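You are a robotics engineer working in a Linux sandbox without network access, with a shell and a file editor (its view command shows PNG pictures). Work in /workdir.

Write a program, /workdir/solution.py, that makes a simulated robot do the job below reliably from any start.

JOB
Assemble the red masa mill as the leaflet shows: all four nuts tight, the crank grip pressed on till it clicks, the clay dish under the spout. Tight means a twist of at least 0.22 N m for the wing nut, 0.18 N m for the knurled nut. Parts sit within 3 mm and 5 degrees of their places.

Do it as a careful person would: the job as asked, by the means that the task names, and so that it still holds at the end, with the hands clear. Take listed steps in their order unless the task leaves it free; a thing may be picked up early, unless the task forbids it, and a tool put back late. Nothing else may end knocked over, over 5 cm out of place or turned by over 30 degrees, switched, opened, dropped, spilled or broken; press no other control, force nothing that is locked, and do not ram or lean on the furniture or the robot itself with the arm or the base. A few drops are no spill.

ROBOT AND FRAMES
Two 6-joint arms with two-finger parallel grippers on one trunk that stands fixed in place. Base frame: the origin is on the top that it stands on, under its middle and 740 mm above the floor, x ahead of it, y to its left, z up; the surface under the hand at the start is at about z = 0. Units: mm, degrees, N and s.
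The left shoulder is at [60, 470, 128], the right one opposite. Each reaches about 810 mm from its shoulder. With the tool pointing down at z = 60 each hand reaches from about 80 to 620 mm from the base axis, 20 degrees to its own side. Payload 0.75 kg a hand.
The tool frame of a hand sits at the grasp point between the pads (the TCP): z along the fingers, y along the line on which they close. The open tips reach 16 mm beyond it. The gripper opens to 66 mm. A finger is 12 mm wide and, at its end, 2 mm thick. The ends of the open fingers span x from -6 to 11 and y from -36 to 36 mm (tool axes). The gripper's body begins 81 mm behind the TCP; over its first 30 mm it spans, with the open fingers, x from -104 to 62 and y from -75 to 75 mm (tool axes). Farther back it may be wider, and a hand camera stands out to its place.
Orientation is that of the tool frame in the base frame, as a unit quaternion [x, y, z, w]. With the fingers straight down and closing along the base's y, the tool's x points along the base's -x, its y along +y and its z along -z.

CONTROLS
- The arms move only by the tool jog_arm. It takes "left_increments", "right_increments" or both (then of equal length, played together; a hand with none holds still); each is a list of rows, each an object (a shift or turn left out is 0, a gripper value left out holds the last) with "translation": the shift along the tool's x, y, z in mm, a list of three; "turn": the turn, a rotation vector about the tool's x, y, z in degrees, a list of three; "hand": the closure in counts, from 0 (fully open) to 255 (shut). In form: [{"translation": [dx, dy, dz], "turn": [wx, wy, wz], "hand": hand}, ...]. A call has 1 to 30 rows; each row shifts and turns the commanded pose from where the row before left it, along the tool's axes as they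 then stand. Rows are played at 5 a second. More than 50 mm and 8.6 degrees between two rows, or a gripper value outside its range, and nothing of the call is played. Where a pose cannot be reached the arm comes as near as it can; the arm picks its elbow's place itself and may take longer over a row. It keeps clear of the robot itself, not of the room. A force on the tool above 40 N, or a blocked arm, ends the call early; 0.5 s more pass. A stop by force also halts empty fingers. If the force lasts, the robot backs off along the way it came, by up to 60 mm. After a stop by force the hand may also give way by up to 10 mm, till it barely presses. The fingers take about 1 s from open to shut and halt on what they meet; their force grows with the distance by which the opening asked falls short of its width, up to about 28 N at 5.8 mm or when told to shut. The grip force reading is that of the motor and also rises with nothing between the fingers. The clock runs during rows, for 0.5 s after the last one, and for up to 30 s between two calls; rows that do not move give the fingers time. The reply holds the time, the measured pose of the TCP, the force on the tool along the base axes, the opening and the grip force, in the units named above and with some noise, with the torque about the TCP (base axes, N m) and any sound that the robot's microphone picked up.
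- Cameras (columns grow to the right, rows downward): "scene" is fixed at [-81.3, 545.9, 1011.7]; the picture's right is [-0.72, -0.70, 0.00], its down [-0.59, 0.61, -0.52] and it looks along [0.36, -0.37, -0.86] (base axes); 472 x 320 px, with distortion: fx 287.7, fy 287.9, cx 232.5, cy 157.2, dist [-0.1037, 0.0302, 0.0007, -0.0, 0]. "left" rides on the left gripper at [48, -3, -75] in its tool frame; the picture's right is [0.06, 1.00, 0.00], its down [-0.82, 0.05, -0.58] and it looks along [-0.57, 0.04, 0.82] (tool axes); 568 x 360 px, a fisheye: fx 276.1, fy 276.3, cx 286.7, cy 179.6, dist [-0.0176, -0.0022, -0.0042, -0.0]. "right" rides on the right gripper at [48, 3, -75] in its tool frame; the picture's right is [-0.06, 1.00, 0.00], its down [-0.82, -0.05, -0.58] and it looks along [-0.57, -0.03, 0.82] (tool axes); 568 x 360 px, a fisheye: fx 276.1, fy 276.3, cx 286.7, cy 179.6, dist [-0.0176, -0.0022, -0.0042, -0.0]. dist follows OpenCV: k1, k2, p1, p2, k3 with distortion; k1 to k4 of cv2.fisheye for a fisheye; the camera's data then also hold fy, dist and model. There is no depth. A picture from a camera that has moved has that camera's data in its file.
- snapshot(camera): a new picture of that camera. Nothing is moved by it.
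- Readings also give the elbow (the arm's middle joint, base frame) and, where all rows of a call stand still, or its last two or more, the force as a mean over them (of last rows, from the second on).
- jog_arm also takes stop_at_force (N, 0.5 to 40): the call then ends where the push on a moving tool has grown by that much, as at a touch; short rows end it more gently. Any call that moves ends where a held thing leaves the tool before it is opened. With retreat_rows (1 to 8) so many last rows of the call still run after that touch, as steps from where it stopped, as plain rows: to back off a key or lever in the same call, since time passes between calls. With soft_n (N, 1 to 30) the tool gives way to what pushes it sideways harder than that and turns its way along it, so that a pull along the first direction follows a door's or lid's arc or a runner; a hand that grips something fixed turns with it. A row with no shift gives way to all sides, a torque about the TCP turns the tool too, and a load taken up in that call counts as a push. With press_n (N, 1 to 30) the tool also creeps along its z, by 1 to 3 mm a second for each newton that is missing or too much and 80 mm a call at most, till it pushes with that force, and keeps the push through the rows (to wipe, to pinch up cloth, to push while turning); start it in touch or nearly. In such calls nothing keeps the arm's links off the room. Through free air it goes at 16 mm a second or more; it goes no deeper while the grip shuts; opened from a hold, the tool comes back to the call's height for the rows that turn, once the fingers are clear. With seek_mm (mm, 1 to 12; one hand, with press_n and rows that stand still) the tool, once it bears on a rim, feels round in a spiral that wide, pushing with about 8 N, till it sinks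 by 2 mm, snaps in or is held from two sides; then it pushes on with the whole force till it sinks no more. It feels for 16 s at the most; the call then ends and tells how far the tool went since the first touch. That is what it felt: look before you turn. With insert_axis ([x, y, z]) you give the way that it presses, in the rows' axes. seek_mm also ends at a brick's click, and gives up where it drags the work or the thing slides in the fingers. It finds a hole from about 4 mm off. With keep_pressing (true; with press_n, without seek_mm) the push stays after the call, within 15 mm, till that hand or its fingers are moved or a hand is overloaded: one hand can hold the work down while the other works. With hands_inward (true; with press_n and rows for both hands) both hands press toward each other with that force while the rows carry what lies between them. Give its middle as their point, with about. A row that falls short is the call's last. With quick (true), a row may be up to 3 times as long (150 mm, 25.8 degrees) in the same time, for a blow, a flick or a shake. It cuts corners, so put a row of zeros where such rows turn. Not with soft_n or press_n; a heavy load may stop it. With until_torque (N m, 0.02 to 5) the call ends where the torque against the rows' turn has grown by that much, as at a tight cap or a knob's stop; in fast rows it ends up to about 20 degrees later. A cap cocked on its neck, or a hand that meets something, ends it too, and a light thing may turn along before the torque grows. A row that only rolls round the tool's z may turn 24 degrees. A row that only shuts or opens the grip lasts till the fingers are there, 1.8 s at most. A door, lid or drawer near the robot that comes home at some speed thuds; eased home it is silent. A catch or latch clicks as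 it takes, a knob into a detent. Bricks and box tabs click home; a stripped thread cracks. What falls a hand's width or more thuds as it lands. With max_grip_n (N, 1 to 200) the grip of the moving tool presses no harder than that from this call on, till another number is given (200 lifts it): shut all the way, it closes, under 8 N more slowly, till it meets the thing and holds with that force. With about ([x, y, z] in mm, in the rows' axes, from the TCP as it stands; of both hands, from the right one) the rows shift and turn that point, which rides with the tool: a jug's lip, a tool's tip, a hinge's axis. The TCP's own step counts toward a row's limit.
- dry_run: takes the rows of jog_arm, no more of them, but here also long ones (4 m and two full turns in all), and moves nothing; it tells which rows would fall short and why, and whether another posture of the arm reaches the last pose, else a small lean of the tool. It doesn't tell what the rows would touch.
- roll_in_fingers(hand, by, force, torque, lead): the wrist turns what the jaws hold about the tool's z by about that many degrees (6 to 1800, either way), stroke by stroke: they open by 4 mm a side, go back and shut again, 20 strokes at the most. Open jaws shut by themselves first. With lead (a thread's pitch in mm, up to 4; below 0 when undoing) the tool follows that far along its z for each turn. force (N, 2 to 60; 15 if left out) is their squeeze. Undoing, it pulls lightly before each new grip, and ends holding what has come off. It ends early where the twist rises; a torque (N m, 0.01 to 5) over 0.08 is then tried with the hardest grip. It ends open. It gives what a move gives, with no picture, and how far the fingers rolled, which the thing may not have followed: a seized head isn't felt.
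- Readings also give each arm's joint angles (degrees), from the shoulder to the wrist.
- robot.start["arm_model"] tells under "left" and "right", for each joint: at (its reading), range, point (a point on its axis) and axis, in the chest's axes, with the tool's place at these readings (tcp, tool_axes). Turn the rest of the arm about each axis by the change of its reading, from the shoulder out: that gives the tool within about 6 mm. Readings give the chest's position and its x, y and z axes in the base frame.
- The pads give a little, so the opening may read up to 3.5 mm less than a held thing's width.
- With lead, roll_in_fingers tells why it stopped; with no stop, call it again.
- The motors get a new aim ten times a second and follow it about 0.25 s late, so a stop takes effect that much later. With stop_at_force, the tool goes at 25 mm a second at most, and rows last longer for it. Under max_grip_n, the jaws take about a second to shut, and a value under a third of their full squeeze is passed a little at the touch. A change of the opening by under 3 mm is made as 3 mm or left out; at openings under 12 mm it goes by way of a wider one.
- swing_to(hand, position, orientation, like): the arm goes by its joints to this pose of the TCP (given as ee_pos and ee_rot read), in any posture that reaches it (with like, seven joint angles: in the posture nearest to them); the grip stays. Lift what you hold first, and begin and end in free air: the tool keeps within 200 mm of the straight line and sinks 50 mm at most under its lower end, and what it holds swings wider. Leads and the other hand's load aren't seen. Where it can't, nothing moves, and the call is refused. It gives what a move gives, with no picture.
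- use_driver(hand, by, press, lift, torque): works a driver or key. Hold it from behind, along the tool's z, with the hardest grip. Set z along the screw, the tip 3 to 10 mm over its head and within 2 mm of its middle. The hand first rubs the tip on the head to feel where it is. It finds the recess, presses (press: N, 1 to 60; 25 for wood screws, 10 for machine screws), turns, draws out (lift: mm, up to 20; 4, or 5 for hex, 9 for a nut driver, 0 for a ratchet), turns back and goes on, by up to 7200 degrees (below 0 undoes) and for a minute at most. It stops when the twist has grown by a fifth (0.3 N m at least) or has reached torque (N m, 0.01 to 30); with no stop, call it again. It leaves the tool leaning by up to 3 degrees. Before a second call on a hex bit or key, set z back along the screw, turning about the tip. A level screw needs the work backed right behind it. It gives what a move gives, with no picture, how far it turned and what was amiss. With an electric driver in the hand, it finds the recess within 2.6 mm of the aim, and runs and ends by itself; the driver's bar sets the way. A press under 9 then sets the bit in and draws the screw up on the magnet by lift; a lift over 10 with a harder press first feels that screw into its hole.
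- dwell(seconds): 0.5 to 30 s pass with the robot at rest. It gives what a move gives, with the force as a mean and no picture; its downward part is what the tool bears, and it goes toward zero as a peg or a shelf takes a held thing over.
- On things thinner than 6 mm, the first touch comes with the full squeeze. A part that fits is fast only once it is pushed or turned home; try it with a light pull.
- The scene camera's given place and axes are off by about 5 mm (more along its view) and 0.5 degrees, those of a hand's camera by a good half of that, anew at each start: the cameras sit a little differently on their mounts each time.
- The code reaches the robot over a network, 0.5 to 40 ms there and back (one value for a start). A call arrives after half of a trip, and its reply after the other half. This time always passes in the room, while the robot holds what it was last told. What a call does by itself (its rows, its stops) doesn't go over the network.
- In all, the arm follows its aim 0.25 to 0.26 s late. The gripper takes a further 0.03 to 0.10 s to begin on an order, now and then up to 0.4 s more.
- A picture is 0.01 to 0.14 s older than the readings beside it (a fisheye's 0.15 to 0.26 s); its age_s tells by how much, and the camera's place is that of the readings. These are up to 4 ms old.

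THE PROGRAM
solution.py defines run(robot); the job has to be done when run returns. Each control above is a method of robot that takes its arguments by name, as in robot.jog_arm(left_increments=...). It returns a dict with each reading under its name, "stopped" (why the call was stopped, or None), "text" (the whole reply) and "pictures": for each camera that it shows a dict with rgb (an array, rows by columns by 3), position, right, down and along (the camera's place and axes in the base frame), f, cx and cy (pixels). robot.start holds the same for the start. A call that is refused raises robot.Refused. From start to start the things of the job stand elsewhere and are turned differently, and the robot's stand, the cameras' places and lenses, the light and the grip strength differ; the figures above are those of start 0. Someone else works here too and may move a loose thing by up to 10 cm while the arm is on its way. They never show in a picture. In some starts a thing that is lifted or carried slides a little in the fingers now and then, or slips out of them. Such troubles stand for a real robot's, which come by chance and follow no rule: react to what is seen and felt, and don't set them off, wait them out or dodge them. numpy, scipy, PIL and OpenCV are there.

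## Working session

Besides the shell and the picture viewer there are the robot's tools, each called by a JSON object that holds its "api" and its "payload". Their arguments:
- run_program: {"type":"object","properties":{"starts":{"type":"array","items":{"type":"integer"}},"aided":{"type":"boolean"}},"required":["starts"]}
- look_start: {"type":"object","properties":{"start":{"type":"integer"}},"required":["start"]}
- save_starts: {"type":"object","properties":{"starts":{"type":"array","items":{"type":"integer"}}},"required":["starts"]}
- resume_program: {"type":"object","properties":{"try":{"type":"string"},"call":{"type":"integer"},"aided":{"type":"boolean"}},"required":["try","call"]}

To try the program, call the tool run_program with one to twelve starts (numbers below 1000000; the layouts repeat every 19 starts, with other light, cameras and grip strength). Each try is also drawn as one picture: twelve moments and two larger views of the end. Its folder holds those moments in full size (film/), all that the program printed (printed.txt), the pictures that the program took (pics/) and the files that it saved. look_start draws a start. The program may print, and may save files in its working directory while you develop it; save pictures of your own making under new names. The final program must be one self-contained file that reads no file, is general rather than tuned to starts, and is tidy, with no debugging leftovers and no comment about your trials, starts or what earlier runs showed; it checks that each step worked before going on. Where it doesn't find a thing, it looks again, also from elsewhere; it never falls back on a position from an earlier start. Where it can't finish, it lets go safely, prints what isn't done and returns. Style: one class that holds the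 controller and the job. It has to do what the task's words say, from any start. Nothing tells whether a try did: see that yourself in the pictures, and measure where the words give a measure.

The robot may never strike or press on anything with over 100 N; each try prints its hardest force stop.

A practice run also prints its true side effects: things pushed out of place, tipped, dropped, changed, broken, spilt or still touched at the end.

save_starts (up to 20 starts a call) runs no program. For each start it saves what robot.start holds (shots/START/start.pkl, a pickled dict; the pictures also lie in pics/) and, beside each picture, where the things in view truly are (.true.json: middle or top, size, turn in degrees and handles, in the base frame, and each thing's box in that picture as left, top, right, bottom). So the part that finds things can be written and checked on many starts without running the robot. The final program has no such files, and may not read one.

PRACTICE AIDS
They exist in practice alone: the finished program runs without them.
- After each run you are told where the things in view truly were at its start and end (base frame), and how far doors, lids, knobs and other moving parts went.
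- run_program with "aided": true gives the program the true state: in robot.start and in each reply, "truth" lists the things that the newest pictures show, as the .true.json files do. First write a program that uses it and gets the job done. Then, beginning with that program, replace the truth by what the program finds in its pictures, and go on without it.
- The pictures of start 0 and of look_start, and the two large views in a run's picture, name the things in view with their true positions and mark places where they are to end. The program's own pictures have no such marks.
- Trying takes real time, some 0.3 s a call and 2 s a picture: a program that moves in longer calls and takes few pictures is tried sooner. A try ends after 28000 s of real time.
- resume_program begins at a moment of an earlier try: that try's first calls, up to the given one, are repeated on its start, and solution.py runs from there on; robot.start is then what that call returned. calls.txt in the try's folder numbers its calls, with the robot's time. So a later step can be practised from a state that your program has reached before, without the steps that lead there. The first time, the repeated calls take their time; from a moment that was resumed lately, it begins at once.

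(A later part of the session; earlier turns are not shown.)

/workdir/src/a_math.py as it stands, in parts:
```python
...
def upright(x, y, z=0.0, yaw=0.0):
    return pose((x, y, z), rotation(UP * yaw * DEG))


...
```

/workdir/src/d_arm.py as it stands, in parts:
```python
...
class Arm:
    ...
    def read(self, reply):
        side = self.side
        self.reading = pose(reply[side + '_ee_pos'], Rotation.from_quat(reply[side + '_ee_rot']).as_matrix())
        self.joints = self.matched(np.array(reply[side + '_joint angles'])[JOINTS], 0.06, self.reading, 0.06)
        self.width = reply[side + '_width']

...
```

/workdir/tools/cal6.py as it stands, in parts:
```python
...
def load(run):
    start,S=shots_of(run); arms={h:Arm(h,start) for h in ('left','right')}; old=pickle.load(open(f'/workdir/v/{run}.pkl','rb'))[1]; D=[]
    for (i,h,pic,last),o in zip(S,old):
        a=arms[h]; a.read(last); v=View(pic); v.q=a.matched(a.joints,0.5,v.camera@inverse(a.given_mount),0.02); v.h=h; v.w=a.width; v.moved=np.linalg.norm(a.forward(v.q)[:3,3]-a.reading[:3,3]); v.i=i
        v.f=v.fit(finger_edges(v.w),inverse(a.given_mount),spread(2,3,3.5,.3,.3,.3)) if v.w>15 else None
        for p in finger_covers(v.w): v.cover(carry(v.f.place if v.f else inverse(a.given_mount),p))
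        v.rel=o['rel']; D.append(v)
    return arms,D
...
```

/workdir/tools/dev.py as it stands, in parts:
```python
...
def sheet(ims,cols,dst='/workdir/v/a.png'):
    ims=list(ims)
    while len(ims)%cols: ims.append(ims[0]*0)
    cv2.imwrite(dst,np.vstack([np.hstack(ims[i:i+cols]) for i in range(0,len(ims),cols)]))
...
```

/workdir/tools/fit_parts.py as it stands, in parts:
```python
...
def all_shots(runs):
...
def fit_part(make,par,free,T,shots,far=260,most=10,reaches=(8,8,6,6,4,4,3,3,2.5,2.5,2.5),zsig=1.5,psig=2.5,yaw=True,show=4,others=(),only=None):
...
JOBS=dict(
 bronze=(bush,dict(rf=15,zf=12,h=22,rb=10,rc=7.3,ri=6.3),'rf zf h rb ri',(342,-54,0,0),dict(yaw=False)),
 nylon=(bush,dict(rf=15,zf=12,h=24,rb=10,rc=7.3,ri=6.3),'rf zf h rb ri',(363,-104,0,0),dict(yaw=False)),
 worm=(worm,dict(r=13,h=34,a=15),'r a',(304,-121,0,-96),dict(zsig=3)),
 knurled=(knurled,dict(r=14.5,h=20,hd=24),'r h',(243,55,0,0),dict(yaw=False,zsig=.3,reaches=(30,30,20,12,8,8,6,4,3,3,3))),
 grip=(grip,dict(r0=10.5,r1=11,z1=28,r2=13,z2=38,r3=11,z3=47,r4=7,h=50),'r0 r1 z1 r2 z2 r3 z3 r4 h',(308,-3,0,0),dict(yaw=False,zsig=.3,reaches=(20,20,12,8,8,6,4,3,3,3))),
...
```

```bash
cd /workdir && cat tools/dev.py tools/fit_parts.py tools/base.py tools/cal6b.py
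```

```text
import glob as _g, pickle, json, sys, time
for _f in sorted(_g.glob('/workdir/src/*.py')): exec(compile(open(_f).read(),_f,'exec'))
sys.path.insert(0,'/workdir/tools')
from base import readlog
np.set_printoptions(precision=2,suppress=True,linewidth=220)
def draw(v,items,box,size=600,gain=1.4):
    x,y,h=box; k=size/(2*h); M=np.array([[k,0,-(x-h)*k],[0,k,-(y-h)*k]])
    src=getattr(v,'rgb',v.image)
    im=cv2.warpAffine(np.ascontiguousarray(src[:,:,::-1]).astype(np.uint8),M,(size,size),flags=cv2.INTER_CUBIC); im=(255*(im/255.)**(1/gain)).astype(np.uint8)
    for uv,col in items:
        for p in (uv-[x-h,y-h])*k:
            if np.isfinite(p).all() and abs(p).max()<1e4: cv2.circle(im,(int(round(p[0])),int(round(p[1]))),1,col,-1)
    return im
def sheet(ims,cols,dst='/workdir/v/a.png'):
    ims=list(ims)
    while len(ims)%cols: ims.append(ims[0]*0)
    cv2.imwrite(dst,np.vstack([np.hstack(ims[i:i+cols]) for i in range(0,len(ims),cols)]))
def overlay(v,sh,rel,size=450,pad=1.3,text='',others=(),dots=True):
    P,T=v.visible(sh,rel,others)
    if len(P)<2: return np.zeros((size,size,3),np.uint8)
    uv=v.project(carry(rel,P)); c=(uv.max(0)+uv.min(0))/2; h=max((uv.max(0)-uv.min(0)).max()/2*pad,12)
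    im=draw(v,[(uv,(255,0,255))] if dots else [],(c[0],c[1],h),size); cv2.putText(im,text,(4,14),0,0.5,(0,255,255)); return im
def shots_of(run):
    """(index, side, picture, last reading) for each snapshot of a logged run"""
    L=readlog(f'/workdir/runs/{run}/log.pkl'); last=L[0][2]; out=[]
    for i,(n,kw,r,dt) in enumerate(L):
        if n=='snapshot': out.append((i,kw['camera'],r['pictures'][kw['camera']],last))
        elif 'left_ee_pos' in r: last=r
    return L[0][2],out
import os; os.environ['OPENBLAS_NUM_THREADS']='1'
exec(open('/workdir/tools/dev.py').read())
cal,M4=pickle.load(open('/workdir/v/cal6.pkl','rb'))[1][0]
def all_shots(runs):
    out=[]
    for run in runs:
        start,S=shots_of(run); arms={h:Arm(h,start) for h in cal}
        for i,h,pic,last in S:
            if h=='scene': continue
            a=arms[h]; a.offsets,a.mount=cal[h]; a.read(last); cam=pose(pic['position'],Rotation.from_matrix(np.array([pic['right'],pic['down'],pic['along']]).T).as_matrix())
            q=a.matched(a.joints,0.5,cam@inverse(a.given_mount),0.02)
            if q[2]>20: out.append((f'{run[:3]}:{i}{h[0]}',pic,a.tool(q)@a.mount,a.width,a.mount))
    return out
def view_of(s):
    v=View(s[1]); v.rgb=s[1]['rgb']; v.camera=s[2]; v.name=s[0]
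    for p in finger_covers(s[3]): v.cover(carry(inverse(s[4]),p))
    return v
FL=np.linalg.inv(spread(.35,.35,.35,.12,.12,.12))
def fit_part(make,par,free,T,shots,far=260,most=10,reaches=(8,8,6,6,4,4,3,3,2.5,2.5,2.5),zsig=1.5,psig=2.5,yaw=True,show=4,others=(),only=None):
    par=dict(par); p0=dict(par); T0=T.copy(); sh=make(**par); probe=view_of(shots[0]); cand=[]
    for s in shots:
        if only and s[0] not in only: continue
        rel=inverse(s[2])@T; P=sh.outline(inverse(rel)[:3,3],6)[0]; Pc=carry(rel,P); d=np.linalg.norm(Pc.mean(0))
        if d<far and probe.shows(Pc).mean()>0.4: cand.append((d,s))
    cand.sort(key=lambda c:c[0]); V=[view_of(s) for d,s in cand[:most]]; loc=[np.eye(4) for v in V]; free=free.split(); m=len(free); N=m+4
    for it,reach in enumerate(reaches):
        sh=make(**par); sh2=[make(**{**par,k:par[k]+1e-4}) for k in free]; H=np.zeros((N,N)); g=np.zeros(N); back=[]; sup=[]
        for v,l in zip(V,loc):
            rel=l@inverse(v.camera)@T; eye=inverse(rel)[:3,3]; step=np.clip(np.linalg.norm(eye)/160,.5,3); P,Tn=sh.outline(eye,step); ok=v.shows(carry(rel,P)); ok[ok]=~sh.hides(P[ok],eye); R=rel[:3,:3]
            for o,To in others: ok[ok]=~o.hides(carry(inverse(To)@T,P[ok]),(inverse(To)@v.camera)[:3,3])
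            if ok.sum()<5: back.append(None); sup.append(0); continue
            gap,w,mv=v.match(carry(rel,P[ok]),Tn[ok]@R.T,reach); sup.append(np.mean(w*np.exp(-gap**2))); w=w/(1+(4*gap/reach)**2)**2; Jf=np.zeros((len(gap),N))
            if it>1:
              for j,s2 in enumerate(sh2):
                P2=s2.outline(eye,step)[0]
                if len(P2)==len(P): Jf[:,j]=(((P2-P)[ok]/1e-4)@R.T*mv[:,:3]).sum(1)
            Jf[:,m:]=mv@adjoint(rel)[:,[0,1,2,5]]; Hv=mv.T@(mv*w[:,None])+FL; C=mv.T@(Jf*w[:,None]); bv=mv.T@(w*gap)-FL@to_twist(l)
            H+=Jf.T@(Jf*w[:,None])-C.T@np.linalg.solve(Hv,C); g+=Jf.T@(w*gap)-C.T@np.linalg.solve(Hv,bv); back.append((Hv,C,bv))
        sg=np.r_[[psig]*m,10,10,zsig,(5 if yaw else .01)*DEG]; e=to_twist(inverse(T)@T0)[[0,1,2,5]]; H+=np.diag(1/sg**2); g+=np.r_[[p0[k]-par[k] for k in free],e]/sg**2
        dx=np.linalg.solve(H,g)
        for j,k in enumerate(free): par[k]+=dx[j]
        T=T@from_twist(np.r_[dx[m:m+3],0,0,dx[m+3]]); loc=[l if b is None else from_twist(np.linalg.solve(b[0],b[2]-b[1]@dx))@l for l,b in zip(loc,back)]
    C=np.sqrt(np.diag(np.linalg.inv(H))); print(make.__name__,' '.join(f'{k}={par[k]:.1f}'+(f'({C[i]:.1f})' if C[i]>.25 else '') for i,k in enumerate(free)),'| at',T[:3,3].round(1),'d',(T-T0)[:3,3].round(1),'sz %.1f yaw %.1f'%(C[m+2],yaw_of(T)),'sup',np.round(sup,1))
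    sh=make(**par); return par,T,[overlay(v,sh,l@inverse(v.camera)@T,text=v.name) for v,l in list(zip(V,loc))[:show]]
def bush(rf,zf,h,rb,rc,ri): return Shape().turned([(ri,0),(rb,0),(rb,zf),(rf,zf),(rf,h),(rc,h),(ri,h-(rc-ri)),(ri,0)],rings=(1,3,4,6),flanks=(1,3))
def worm(r,h,a): return Shape().turned([(0,0),(r,0),(r,h),(0,h)],rings=(2,),flanks=()).square(a,h)
def wingnut(r,h,ri,t,x0,x1,x2,x3,z0,z1,z2,z3,z4):
    s=Shape().turned([(ri,0),(r,0),(r,h),(ri,h),(ri,0)],rings=(1,2,3),flanks=(1,))
    for x in (1,-1):
        for y in (t,-t): s.path(*[(x*a,y,b) for a,b in ((r,z0),(x0,z1),(x1,z2),(x1,z3),(x2,z4),(x3,z4),(r,h))])
        s.path((x*x1,t,z3),(x*x1,-t,z3)); s.box((min(x*8,x*(x1-1)),-t,z2-2),(max(x*8,x*(x1-1)),t,h+3),edges=''); s.box((min(x*x3,x*x2),-t,z2),(max(x*x3,x*x2),t,z4),edges='')
    return s
def knurled(r,h,hd): return Shape().turned([(0,0),(r,0),(r,h),(r-4,hd-1.2),(0,hd)],rings=(1,2),flanks=(1,))
def grip(r0,r1,z1,r2,z2,r3,z3,r4,h): return Shape().turned([(0,0),(r0,0),(r1,z1),(r2,z2),(r3,z3),(r4,h),(0,h)],rings=(1,3,4,5),flanks=(1,2,3,4))
def spindle(a,za,r,zr,b,zb,rt,h):
    s=Shape().turned([(0,h),(rt,h),(rt,zb)],rings=(1,)).turned([(0,zr),(r,zr),(r,za)],rings=(1,))
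    return s.box((-a/2,-a/2,25),(a/2,a/2,za),edges='z').square(a,za).box((-b/2,-b/2,zr),(b/2,b/2,zb),edges='z').square(b,zb)
def block(x0,x1,y,h,xb,wb,lb,hb): return Shape().box((x0,-y,0),(x1,y,h)).box((xb-wb,-lb,h),(xb+wb,lb,hb))
def washer(r,ri,h): return Shape().turned([(ri,0),(r,0),(r,h),(ri,h),(ri,0)],rings=(1,2,3),flanks=())
def crank(r,h,a,w,hb,L,rb,hp,rp,zp):
    s=Shape().turned([(0,0),(r,0),(r,h),(0,h)]).square(a,h).box((r-2,-w,0),(L-rb+2,w,hb),edges='x')
    return s.turned([(0,0),(rb,0),(rb,hp),(rp,hp),(rp,zp),(0,zp)],(L,0),rings=(1,2,4))
def bridge(r,h,ri,w,zb,hb,L,re,rh):
    s=Shape().turned([(ri,0),(r,0),(r,h),(ri+1,h),(ri,h-1),(ri,0)],rings=(1,2,4),flanks=(1,))
    for x in (1,-1): s.turned([(rh,0),(re,0),(re,h),(rh+1,h),(rh,h-1),(rh,0)],(x*L,0),rings=(1,2,4),flanks=(1,)).box((min(x*15,x*(L-8)),-w,zb),(max(x*15,x*(L-8)),w,hb),edges='x')
    return s
def dish(r,h,r1,z1,r0): return Shape().turned([(0,0),(r0,0),(r1,z1),(r,h),(r-3,h),(r1-3,z1+1),(r0-2,4),(0,4)],rings=(1,2,3),flanks=(1,2))
def wiper(r,z0,h,a,t,L,hb,x0):
    s=Shape().turned([(0,z0),(r,z0),(r,h),(0,h)]).square(a,h)
    for k in range(4): s.box((x0,-t,0),(L,t,hb),upright(0,0,0,90*k))
    return s
def plate(r,h0,rh,h,a): return Shape().turned([(0,0),(r,0),(r,h0),(rh,h0),(rh,h),(0,h)],rings=(1,2,4)).square(a,h)
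def gasket(r,ri,h): return Shape().turned([(ri,0),(r,0),(r,h),(ri,h),(ri,0)],flanks=())
def upper(r,z0,h0,rc,h,ri,Rs,re,rh,ze,zel):
    s=Shape().turned([(ri,0),(r-14,0),(r-14,z0),(r,z0),(r,h0),(rc,h0),(rc,h),(ri,h),(ri,0)],rings=(3,4,6,7),flanks=(5,))
    for a in (0,120,240): s.turned([(rh,zel),(re,zel),(re,ze),(rh,ze),(rh,zel)],Rs*direction(a)[:2],rings=(2,3),flanks=())
    return s
def hopper(rn,zn,r,h,t,ri): return Shape().turned([(ri,0),(rn,0),(rn,zn),(r,h),(r-t,h),(ri,zn),(ri,0)],rings=(1,3,4,5),flanks=(1,2))
JOBS=dict(
 bronze=(bush,dict(rf=15,zf=12,h=22,rb=10,rc=7.3,ri=6.3),'rf zf h rb ri',(342,-54,0,0),dict(yaw=False)),
 nylon=(bush,dict(rf=15,zf=12,h=24,rb=10,rc=7.3,ri=6.3),'rf zf h rb ri',(363,-104,0,0),dict(yaw=False)),
 worm=(worm,dict(r=13,h=34,a=15),'r a',(304,-121,0,-96),dict(zsig=3)),
 knurled=(knurled,dict(r=14.5,h=20,hd=24),'r h',(243,55,0,0),dict(yaw=False,zsig=.3,reaches=(30,30,20,12,8,8,6,4,3,3,3))),
 grip=(grip,dict(r0=10.5,r1=11,z1=28,r2=13,z2=38,r3=11,z3=47,r4=7,h=50),'r0 r1 z1 r2 z2 r3 z3 r4 h',(308,-3,0,0),dict(yaw=False,zsig=.3,reaches=(20,20,12,8,8,6,4,3,3,3))),
 wing=(wingnut,dict(r=7,h=10,ri=3,t=1.7,x0=13,x1=17,x2=15.5,x3=11.5,z0=3,z1=6,z2=13,z3=17,z4=19),'r h ri t x0 x1 x2 x3 z0 z1 z2 z3 z4',(226,-109.5,0,-18),dict(zsig=.5,only=('005:7r','005:9r','005:5r'))),
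 spindle=(spindle,dict(a=14,za=95,r=6,zr=152,b=9,zb=165,rt=3,h=182),'a za r zr b zb rt h',(166,-300,7,-64),dict(zsig=.01,far=300,psig=5,reaches=(10,10,10,8,8,6,4,3,3,3))),
 washer=(washer,dict(r=12,ri=3.5,h=3),'r ri',(144,-256,37,0),dict(yaw=False,far=330)),
 block=(block,dict(x0=-65,x1=28,y=35,h=26,xb=-49,wb=4.5,lb=24,hb=37),'x0 x1 y h xb wb lb hb',(166,-300,0,-64),dict(far=330,zsig=.3,psig=6,reaches=(12,12,12,10,8,8,6,4,3,3,3))),
 crank=(crank,dict(r=14,h=12,a=9.5,w=7,hb=7,L=110,rb=13,hp=8,rp=4,zp=29),'r h a w hb L rb hp rp zp',(495.7,-35.8,0,-96),{}),
 bridge=(bridge,dict(r=18,h=14,ri=10.3,w=9,zb=0,hb=13,L=108,re=12,rh=4.5),'r h ri w zb hb L re rh',(616,-201,0,-98),{}),
 dish=(dish,dict(r=54,h=39,r1=47,z1=14,r0=35),'r h r1 z1 r0',(340,-288,0,0),dict(yaw=False,far=400,zsig=.3)),
 wiper=(wiper,dict(r=16,z0=9,h=18,a=15,t=2,L=56,hb=17,x0=17),'r z0 h a t L hb x0',(247,170,0,-13),{}),
 plate=(plate,dict(r=50,h0=11,rh=15,h=24,a=15),'r h0 rh h a',(284,328,0,-93),{}),
 gasket=(gasket,dict(r=69.5,ri=59.5,h=4),'r ri h',(243,505,14,0),dict(yaw=False,far=330)),
 upper=(upper,dict(r=72,z0=4,h0=14,rc=25,h=30,ri=20,Rs=86,re=11,rh=4,ze=14,zel=4),'r z0 h0 rc h ri Rs re rh ze',(452,352,0,0),dict(far=300,psig=4,zsig=.5,reaches=(12,12,10,8,8,6,4,3,3,3))),
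 hopper=(hopper,dict(rn=28,zn=20,r=62.5,h=70,t=2.5,ri=25.5),'rn zn r h t ri',(456,579,0,0),dict(yaw=False,far=330)),
)
if __name__=='__main__':
    shots=all_shots(['005_start4','006_start4','004_start4']); ims=[]
    for name in sys.argv[1:]:
        make,par,free,T,kw=JOBS[name]; ims+=(fit_part(make,par,free,upright(*T),shots,**kw)[2]+[np.zeros((450,450,3),np.uint8)]*4)[:4]
    sheet(ims,4)
import numpy as np, time, pickle
from scipy.spatial.transform import Rotation as Rot
DOWN=np.diag([-1.,1,-1])
def rot(axis,deg): return Rot.from_euler(axis,deg,degrees=True).as_matrix()
def rv(v): return Rot.from_rotvec(v,degrees=True).as_matrix()
def logR(R): return Rot.from_matrix(R).as_rotvec(degrees=True)
class Logged:
    def __init__(s,robot):
        s._r=robot; s.start=robot.start; s.Refused=robot.Refused; s._f=open('log.pkl','wb'); s._t=time.time(); s.n=0
        s._dump('start',{},robot.start,0)
    def _dump(s,name,kw,r,dt):
        r=dict(r); r['pictures']={k:dict(v) for k,v in r.get('pictures',{}).items()}
        pickle.dump((name,kw,r,dt),s._f); s._f.flush()
    def __getattr__(s,name):
        def f(**kw):
            t=time.time(); r=getattr(s._r,name)(**kw); s.n+=1; s._dump(name,kw,r,time.time()-t); return r
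        return f
def readlog(path):
    out=[]
    with open(path,'rb') as f:
        while True:
            try: out.append(pickle.load(f))
            except EOFError: break
    return out
J=[0,1,3,4,5,6]
class Kin:
    def __init__(s,start,h):
        m=start['arm_model'][h]; c=np.array([0,0,128.])
        s.q0=np.array(m['at'])[J]; s.pt=np.array(m['point'])[J]+c; s.ax=np.array(m['axis'])[J]; s.ax/=np.linalg.norm(s.ax,axis=1)[:,None]
        s.p0=np.array(m['tcp'])+c; s.R0=Rot.from_matrix(np.array(m['tool_axes']).T).as_matrix(); s.lim=np.array(m['range'])[J]
    def fk(s,q,full=False):
        R=np.eye(3); t=np.zeros(3); P=[];A=[]
        for i in range(6):
            P.append(R@s.pt[i]+t); A.append(R@s.ax[i]); Ri=rv(s.ax[i]*(q[i]-s.q0[i]))
            t=t+R@(s.pt[i]-Ri@s.pt[i]); R=R@Ri
        p=R@s.p0+t; R=R@s.R0
        if full: return p,R,np.array(P),np.array(A)
        return p,R
    def ik(s,p,R,q):
        q=np.array(q,float)
        for _ in range(50):
            pc,Rc,P,A=s.fk(q,True); Jm=np.vstack([np.cross(A,pc-P).T*np.pi/180,A.T])
            e=np.r_[p-pc,logR(R@Rc.T)]
            if np.abs(e).max()<1e-4: break
            d=np.linalg.solve(Jm.T@Jm+1e-6*np.eye(6),Jm.T@e); q+=d*min(1,20/np.abs(d).max())
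        return q
class Simple:
    def __init__(s,robot):
        s.robot=Logged(robot); s.r=robot.start; s.cmd={h:s.pose(h) for h in ('left','right')}
        s.kin={h:Kin(robot.start,h) for h in s.cmd}; s.rec=[]
    def pose(s,h): return np.array(s.r[h+'_ee_pos']), Rot.from_quat(s.r[h+'_ee_rot']).as_matrix()
    def q(s,h): return np.array(s.r[h+'_joint angles'])[J]
    def go(s,h,p,R,hand=None,step=30,still=0,**kw):
        p0,R0=s.cmd[h]; p=np.array(p,float); w=logR(R0.T@R)
        n=int(max(1,np.ceil(np.linalg.norm(p-p0)/step),np.ceil(np.linalg.norm(w)/8)))
        rows=[]; Rc=R0
        for i in range(n):
            rows.append({'translation':list(Rc.T@(p-p0)/n),'turn':list(w/n)}); Rc=Rc@rv(w/n)
            if hand is not None: rows[-1]['hand']=hand
        rows+=[{'translation':[0,0,0]}]*still
        for i in range(0,len(rows),30):
            s.r=r=s.robot.jog_arm(**{h+'_increments':rows[i:i+30]},**kw)
            if r['stopped']: break
        s.cmd[h]=(p,R)
        if r['stopped']: print('STOP',h,p,r['stopped']); s.cmd[h]=s.pose(h)
        s.rec.append((h,p,R,s.pose(h),s.q(h),r[h+'_force'],r[h+'_wrist_torque'],r['stopped']))
        return r
    def snap(s,h): return s.robot.snapshot(camera=h)
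    def save(s): pickle.dump(s.rec,open('rec.pkl','wb'))
def reach(s,h,p,R):
    w=np.array(p)-R[:,2]*199.8-np.array([60,470 if h=='left' else -470,128]); return np.linalg.norm(w)
def natural(h,p): return np.degrees(np.arctan2(p[1]-(470 if h=='left' else -470),p[0]-60))
def look(target,dist,az,tilt,d=(-0.3,0,0.954)):
    R=rot('z',az)@rot('y',-tilt)@DOWN
    return np.array(target)-R@(np.array([48,0,-75.])+np.array(d)*dist),R
exec(open("/workdir/tools/cal6.py").read().rsplit("if __name__",1)[0])
def mill(ro,rl,ri,zr,zl,zh,rh,zu,rb,zb,zbl,rs,zt,Rs,xf,yf,zf,yp,rp,zps,rpp,zpt,xt,yt,zta,xs,ys,zs,rped,rpf,zpf,rlo):
    s=Shape()
    s.turned([(rh,zh-14),(rh,zh),(ri,zh),(ri,zr),(rl,zr),(rl,zl),(rlo,zl),(ro,zr),(ro,zu),(rped,zu),(rped,zf)],rings=(1,3,6,8),flanks=(7,))
    for a in (0,120,240):
        at=Rs*direction(a)[:2]
        s.turned([(0,zt),(rs,zt),(rs,zb)],at,rings=(1,)); s.turned([(0,zb),(rb,zb),(rb,zbl),(0,zbl)],at,rings=(1,))
    for y in (-1,1):
        s.turned([(0,zpt),(rpp,zpt),(rpp,zps),(rp,zps),(rp,zpf),(rpf,zpf),(rpf,zf)],(0,y*yp),rings=(1,3),flanks=(1,3))
        s.box((-xt,min(y*yf,y*yt),0),(xt,max(y*yf,y*yt),zta))
    s.box((-xf,-yf,0),(xf,yf,zf))
    s.box((-xs,-ys,zs-16),(-60,ys,zs+8),edges='')
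    return s
par={k:(v+3 if k[0]=='z' else v) for k,v in par.items()}; par['rlo']=par['ro']
free='ro rlo ri zr zl zh rh zu rb zb rs zt Rs xf yf zf yp rp zps rpp zpt xt yt zta'.split(); m=len(free)
runs=[]
for run,M in (('006_start4',(392,92,0,0)),('006_start15',(399,87,0,-.5)),('006_start8',(396,89,0,-.9))):
    arms,D=load(run); D=D[:34]+D[41:]; M=upright(*M)
    for v in D: v.rel=v.rel@pose((0,0,-3)); v.slope_x=v.slope_x.astype(np.float32)
    runs.append([arms,D,M])
PR=np.r_[1.2,.4,.5,2.5,2.5,2.5,2,2.5,3.5,np.array([.3,.3,.3])*DEG]; FL=np.linalg.inv(spread(.2,.2,.2,.05,.05,.05)); N=m+28*3; p0=dict(par)
for it in range(9):
    H=np.zeros((N,N)); g=np.zeros(N); sh=mill(**par); sh2=[mill(**{**par,k:par[k]+1e-4}) for k in free]; res=[]
    for ri_,(arms,D,M) in enumerate(runs):
        o=m+28*ri_
        for k,h in enumerate(arms):
            sl=slice(o+4+12*k,o+16+12*k); H[sl,sl]+=np.diag(1/PR**2); g[sl]-=arms[h].calibration()/PR**2
            F=[v.f for v in D if v.h==h and v.f and v.w>60 and v.f.support>.7][:8]; sl=slice(o+10+12*k,o+16+12*k)
            for f in F:
                L,b=f.softened(spread(.3,.3,.5,.2,.2,.2)); d=to_twist(f.place@arms[h].mount); H[sl,sl]+=L/len(F); g[sl]-=(L@d+b)/len(F)
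        H[o+2,o+2]+=1/0.01**2
        for v in D:
            a=arms[v.h]; cam=a.tool(v.q)@a.mount; pred=inverse(cam)@M; Ad=adjoint(inverse(cam)); k=list(arms).index(v.h)
            A=np.zeros((6,N)); A[:,o+4+12*k:o+10+12*k]=-Ad@a.twists(v.q+a.offsets); A[:,o+10+12*k:o+16+12*k]=-np.eye(6); A[:,o:o+4]=adjoint(pred)[:,[0,1,2,5]]
            if it in (2,4):
                f=v.fit(sh,pred,spread(1,1,1,.2,.2,.2)); f2=v.fit(sh,v.rel,spread(1,1,1,.2,.2,.2)); v.rel=(f if f.support>f2.support-0.01 else f2).place
            eye=inverse(v.rel)[:3,3]; step=np.clip(np.linalg.norm(eye)/110,.7,4); P,T=sh.outline(eye,step); ok=v.shows(carry(v.rel,P)); ok[ok]=~sh.hides(P[ok],eye); R=v.rel[:3,:3]
            gap,w,mv=v.match(carry(v.rel,P[ok]),T[ok]@R.T,2.5); w=w/(1+(gap/.6)**2)**2; Js=np.zeros((len(gap),m))
            if it>1:
              for j,s2 in enumerate(sh2):
                P2=s2.outline(eye,step)[0]
                if len(P2)==len(P): Js[:,j]=(((P2-P)[ok]/1e-4)@R.T*mv[:,:3]).sum(1)
            e=to_twist(pred@inverse(v.rel)); Hn=mv.T@(mv*w[:,None]); r=np.linalg.solve(Hn+1e-6*np.eye(6),mv.T@(w*gap))-e
            chi=r@np.linalg.inv(np.linalg.inv(Hn)+np.linalg.inv(FL))@r/6; rob=1/(1+chi/4) if it>1 else 1
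            Jf=mv@A; Jf[:,:m]=Js; rr=gap-mv@e; Hv=Hn+FL; C=mv.T@(Jf*w[:,None]); bv=mv.T@(w*rr)
            H+=rob*(Jf.T@(Jf*w[:,None])-C.T@np.linalg.solve(Hv,C)); g+=rob*(Jf.T@(w*rr)-C.T@np.linalg.solve(Hv,bv))
            v.rel=from_twist(r+e)@v.rel; x=adjoint(inverse(v.rel))@r; res.append(np.r_[ri_,k,chi,x[:3]+np.cross(x[3:],[0,0,100]),x[3:]/DEG,(adjoint(a.mount)@r)[:3]])
    for j,k in enumerate(free): H[j,j]+=1/3**2; g[j]+=(p0[k]-par[k])/9
    dx=np.linalg.solve(H+1e-9*np.eye(N),g)
    for j,k in enumerate(free): par[k]+=dx[j]
    for ri_,run in enumerate(runs):
        o=m+28*ri_; run[2]=run[2]@from_twist(np.r_[dx[o:o+3],0,0,dx[o+3]])
        for k,h in enumerate(run[0]): run[0][h].adjust(dx[o+4+12*k:o+16+12*k])
C=np.linalg.inv(H); print(' '.join(f'{k}={par[k]:.2f}({np.sqrt(C[i,i]):.2f})' for i,k in enumerate(free))); res=np.array(res)
for ri_,(arms,D,M) in enumerate(runs):
    print(M[:3,3],yaw_of(M))
    for k,h in enumerate(arms):
        c=arms[h].calibration(); c[9:]/=DEG; R=res[(res[:,0]==ri_)&(res[:,1]==k)]; print(' ',h,c,'\n     chi',np.percentile(R[:,2],[50,90,100]),'rms',np.sqrt((R[:,3:]**2).mean(0)))
pickle.dump((par,[({h:(a.offsets,a.mount) for h,a in arms.items()},M) for arms,D,M in runs]),open('/workdir/v/cal6.pkl','wb'))
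arms,D,M=runs[0]; sh=mill(**par); sheet([overlay(D[i],sh,D[i].rel,640,1.02) for i in (0,7,15,30,38,44)],3)
```

View /workdir/start0/pics/000_scene.png

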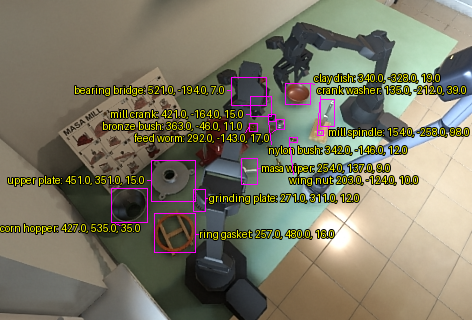

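```bash
cd /workdir && python tools/fit_parts.py dish wiper plate && cp v/a.png v/a1.png && python tools/fit_parts.py gasket upper hopper && cp v/a.png v/a2.png; ls runs/003_start0/pics runs/005_start4/pics | tr '\n' ' '
```

```text
dish r=53.3 h=38.7(0.4) r1=45.7(0.3) z1=9.6(0.5) r0=33.2(0.7) | at [ 339.8 -286.1   -0. ] d [-0.2  1.9 -0. ] sz 0.3 yaw 0.0 sup [0.5 0.5 0.7 0.7 0.6 0.6 0.6 0.7]
wiper r=16.3 z0=8.7 h=18.2 a=14.4 t=1.3 L=56.8(0.3) hb=20.6 x0=17.5 | at [245.1 171.4  -1.6] d [-1.9  1.4 -1.6] sz 0.6 yaw -13.2 sup [0.5 0.3 0.5]
plate r=50.2 h0=9.1(0.6) rh=14.7 h=22.8(0.5) a=14.7 | at [281.7 331.    0. ] d [-2.3  3.   0. ] sz 0.7 yaw -93.5 sup [0.5 0.6 0.3]
gasket r=69.7(0.3) ri=59.9 h=0.0 | at [240.  507.7  15.6] d [-3.   2.7  1.6] sz 0.7 yaw -0.0 sup [0.9 0.8]
upper r=70.9(0.3) z0=-2.4(0.7) h0=15.7(0.7) rc=24.1 h=29.3(0.6) ri=20.5 Rs=85.4(0.3) re=10.8 rh=4.3 ze=13.4(0.7) | at [451.3 351.9  -0.1] d [-0.7 -0.1 -0.1] sz 0.5 yaw -0.8 sup [0.1 0.1 0.1 0.1 0.2 0.1]
hopper rn=27.4(0.4) zn=18.5(0.8) r=61.3 h=68.9(0.8) t=0.7 ri=26.7 | at [455.1 581.5  -1.3] d [-0.9  2.5 -1.3] sz 0.9 yaw 0.0 sup [0.4 0.5 0.5]
runs/003_start0/pics: 000_left.json 000_left.png 000_right.json 000_right.png 000_scene.json 000_scene.png 003_left.json 003_left.png 006_left.json 006_left.png 008_left.json 008_left.png 010_left.json 010_left.png 012_left.json 012_left.png 014_left.json 014_left.png 017_left.json 017_left.png 019_left.json 019_left.png 021_left.json 021_left.png 023_left.json 023_left.png 025_left.json 025_left.png 028_left.json 028_left.png 030_left.json 030_left.png  runs/005_start4/pics: 000_left.json 000_left.png 000_right.json 000_right.png 000_scene.json 000_scene.png 003_right.json 003_right.png 006_right.json 006_right.png 008_right.json 008_right.png 010_right.json 010_right.png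 012_right.json 012_right.png 015_right.json 015_right.png 017_right.json 017_right.png 019_right.json 019_right.png 022_right.json 022_right.png 024_right.json 024_right.png 028_right.json 028_right.png 030_right.json 030_right.png 032_right.json 032_right.png 035_right.json 035_right.png 037_right.json 037_right.png 039_right.json 039_right.png 042_right.json 042_right.png 044_right.json 044_right.png 047_right.json 047_right.png 051_right.json 051_right.png 053_right.json 053_right.png 056_right.json 056_right.png 062_right.json 062_right.png 064_right.json 064_right.png 070_left.json 070_left.png 072_left.json 072_left.png 074_left.json 074_left.png 077_left.json 077_left.png 079_left.json 079_left.png 082_left.json 082_left.png 085_left.json 085_left.png 088_left.json 088_left.png 090_left.json 090_left.png 092_left.json 092_left.png 095_left.json 095_left.png 100_left.json 100_left.png 102_left.json 102_left.png 104_left.json 104_left.png 108_left.json 108_left.png 110_left.json 110_left.png 112_left.json 112_left.png 115_left.json 115_left.png 117_left.json 117_left.png 119_left.json 119_left.png 122_left.json 122_left.png 125_left.json 125_left.png 
```

View /workdir/v/a1.png

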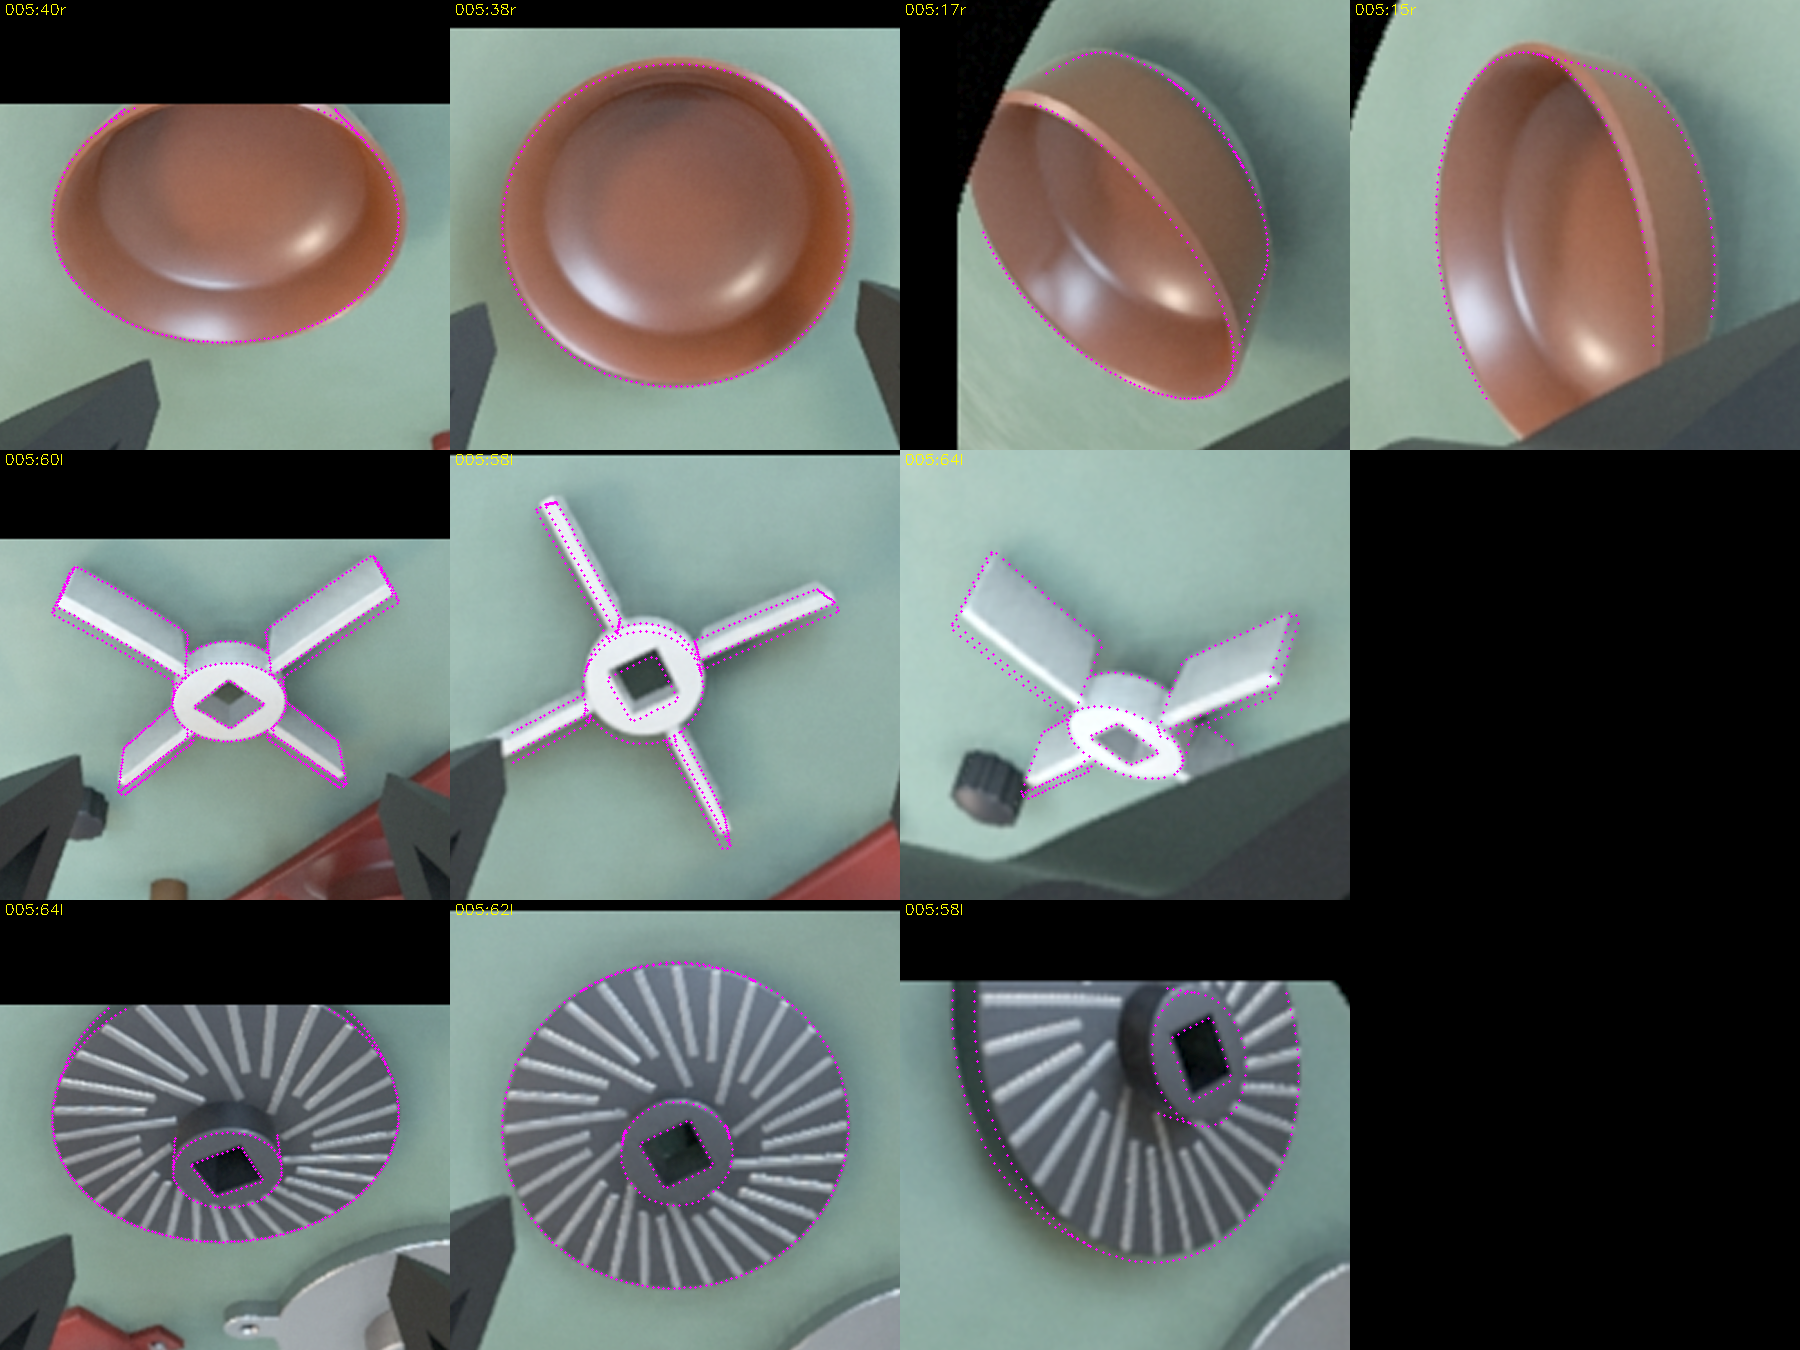

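View /workdir/v/a2.png

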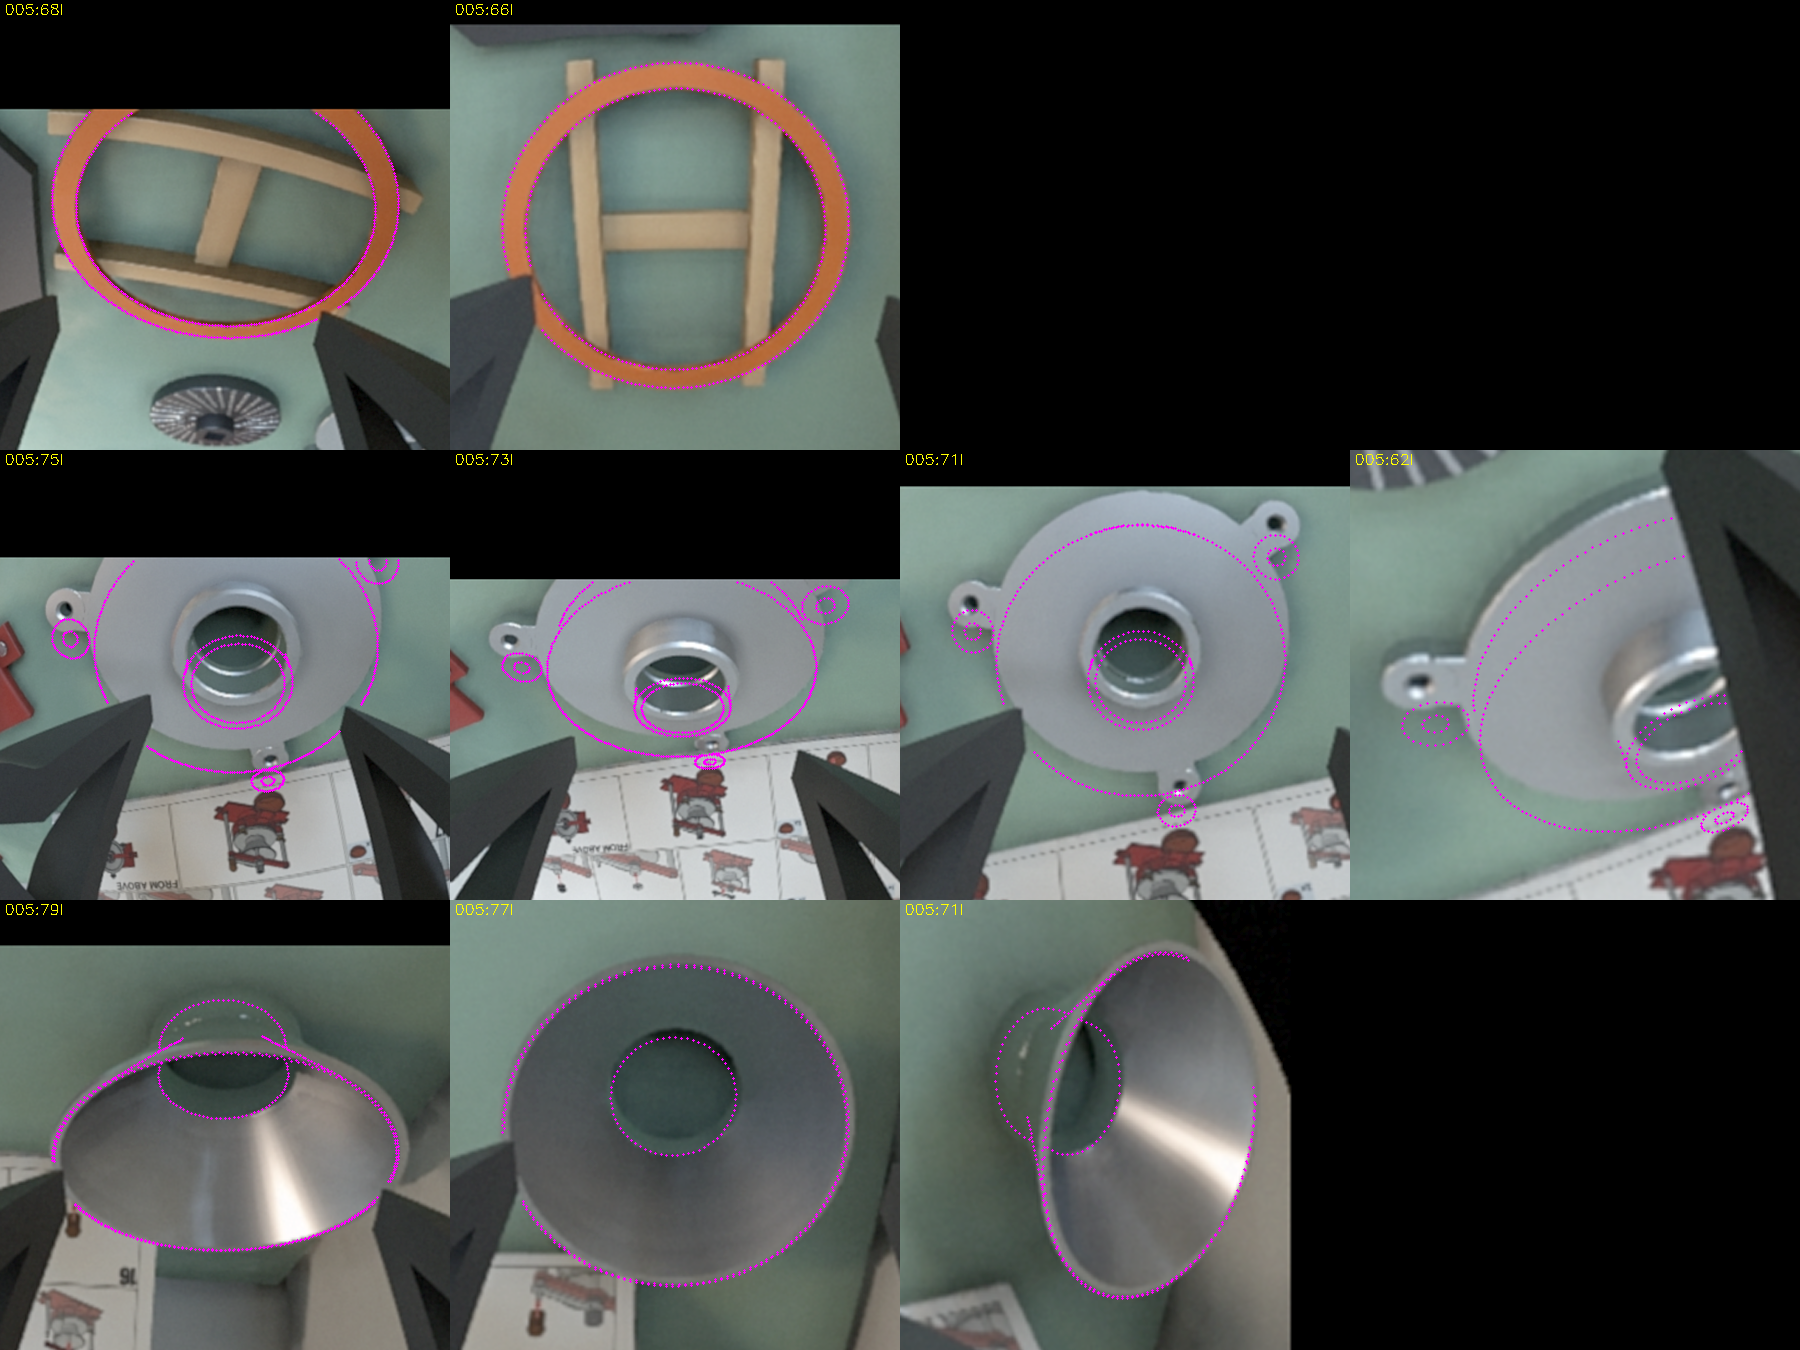

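```bash
cd /workdir && ls shots/4 shots/4/pics && python - <<'E'
import json,glob
f=sorted(glob.glob('shots/4/pics/*scene*.true.json'))[0]
d=json.load(open(f))
for t in (d if isinstance(d,list) else d.get('things',d)):
    print({k:v for k,v in t.items() if k not in('box',)})
E
cat > tools/fit2.py <<'E'
import sys; sys.argv=sys.argv[:1]
exec(open('/workdir/tools/fit_parts.py').read().rsplit("if __name__",1)[0])
shots=all_shots(['005_start4','006_start4','004_start4']); ims=[]
def job(name,T=None,par={},free=None,make=None,**kw2):
    global ims
    mk,p,fr,T0,kw=JOBS[name]; r=fit_part(make or mk,{**p,**par} if make is None else par,free or fr,upright(*(T or T0)),shots,**{**kw,**kw2}); ims+=(r[2]+[np.zeros((450,450,3),np.uint8)]*4)[:4]; return r
E
cat > /tmp/j.py <<'E'
exec(open('/workdir/tools/fit2.py').read())
job('upper',(438,355,0,0),dict(r=73,z0=2,h0=11,rc=27,h=30,ri=21,ze=11,zel=2),zsig=.3)
job('wing',(186,-22,0,-51),reaches=(20,20,12,8,8,6,4,3,3,3))
job('grip',(302,-2,0,0),dict(r0=11,r1=11.5,z1=22,r2=13.5,z2=31,r3=11,z3=39,r4=7,h=42))
sheet(ims,4)
E
python /tmp/j.py
```

```text
shots/4:
pics
start.pkl

shots/4/pics:
000_left.json
000_left.png
000_left.true.json
000_right.json
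000_right.png
000_right.true.json
000_scene.json
000_scene.png
000_scene.true.json
{'name': 'bronze bush', 'centre': [342.0, -54.0, 11.0], 'size': [32.0, 30.0, 22.0], 'yaw': -79.0, 'tilt': 0, 'foot_top_z': [0.0, 22.0]}
{'name': 'mill spindle', 'centre': [166.0, -300.0, 98.0], 'size': [14.0, 14.0, 182.0], 'yaw': -64.0, 'tilt': 0, 'foot_top_z': [7.0, 189.0]}
{'name': 'masa wiper', 'centre': [247.0, 170.0, 9.0], 'size': [112.0, 112.0, 18.0], 'yaw': -13.0, 'tilt': 0, 'foot_top_z': [0.0, 18.0]}
{'name': 'grinding plate', 'centre': [284.0, 328.0, 12.0], 'size': [100.0, 100.0, 24.0], 'yaw': -93.0, 'tilt': 0, 'foot_top_z': [0.0, 24.0]}
{'name': 'corn hopper', 'centre': [456.0, 579.0, 35.0], 'size': [125.0, 125.0, 70.0], 'yaw': -81.0, 'tilt': 0, 'foot_top_z': [0.0, 70.0]}
{'name': 'feed worm', 'centre': [304.0, -121.0, 17.0], 'size': [34.0, 34.0, 34.0], 'yaw': -96.0, 'tilt': 0, 'foot_top_z': [0.0, 34.0]}
{'name': 'ring gasket', 'centre': [243.0, 505.0, 16.0], 'size': [139.0, 139.0, 4.0], 'yaw': -89.0, 'tilt': 0, 'foot_top_z': [14.0, 18.0]}
{'name': 'upper plate', 'centre': [452.0, 352.0, 15.0], 'size': [174.0, 173.0, 30.0], 'yaw': -90.0, 'tilt': 0, 'foot_top_z': [0.0, 30.0]}
{'name': 'bearing bridge', 'centre': [616.0, -201.0, 7.0], 'size': [240.0, 36.0, 14.0], 'yaw': -98.0, 'tilt': 0, 'foot_top_z': [0.0, 14.0]}
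{'name': 'nylon bush', 'centre': [363.0, -104.0, 12.0], 'size': [30.0, 29.0, 24.0], 'yaw': -92.0, 'tilt': 0, 'foot_top_z': [0.0, 24.0]}
{'name': 'mill crank', 'centre': [490.0, -90.0, 15.0], 'size': [137.0, 28.0, 30.0], 'yaw': -96.0, 'tilt': 0, 'foot_top_z': [0.0, 30.0]}
{'name': 'crank washer', 'centre': [144.0, -256.0, 39.0], 'size': [24.0, 24.0, 3.0], 'yaw': -64.0, 'tilt': 0, 'foot_top_z': [37.0, 40.0]}
{'name': 'clay dish', 'centre': [340.0, -288.0, 19.0], 'size': [110.0, 107.0, 39.0], 'yaw': -94.0, 'tilt': 0, 'foot_top_z': [0.0, 39.0]}
{'name': 'wing nut', 'centre': [187.0, -24.0, 10.0], 'size': [34.0, 14.0, 19.0], 'yaw': -51.0, 'tilt': 0, 'foot_top_z': [0.0, 19.0]}
{'name': 'wing nut', 'centre': [130.0, -29.0, 10.0], 'size': [34.0, 14.0, 19.0], 'yaw': -34.0, 'tilt': 0, 'foot_top_z': [0.0, 19.0]}
{'name': 'wing nut', 'centre': [226.0, -111.0, 10.0], 'size': [34.0, 14.0, 19.0], 'yaw': -18.0, 'tilt': 0, 'foot_top_z': [0.0, 19.0]}
upper r=74.1 z0=6.9(0.4) h0=6.9(0.4) rc=26.7 h=27.0(0.4) ri=20.8 Rs=87.2 re=11.6 rh=4.9 ze=8.0(0.4) | at [437.1 355.6  -0. ] d [-0.9  0.6 -0. ] sz 0.3 yaw 0.1 sup [0.7 0.6 0.7 0.6 0.5 0.6]
wingnut r=6.7 h=10.1(0.3) ri=3.1 t=1.8 x0=11.7(0.9) x1=16.1 x2=14.4(0.5) x3=8.8 z0=2.7(0.6) z1=5.6(1.0) z2=11.1(0.5) z3=16.3(0.5) z4=17.9(0.3) | at [185.3 -23.1  -0.2] d [-0.7 -1.1 -0.2] sz 0.5 yaw -51.4 sup [0.6 0.6 0.7]
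grip r0=11.6 r1=11.7 z1=22.6(0.8) r2=13.9 z2=33.1 r3=9.2 z3=41.3 r4=8.6 h=41.6 | at [300.9   3.3  -0.5] d [-1.1  5.3 -0.5] sz 0.2 yaw -0.0 sup [0.6 0.6 0.6 0.6 0.6 0.6 0.7 0.5 0.7 0.6]
```

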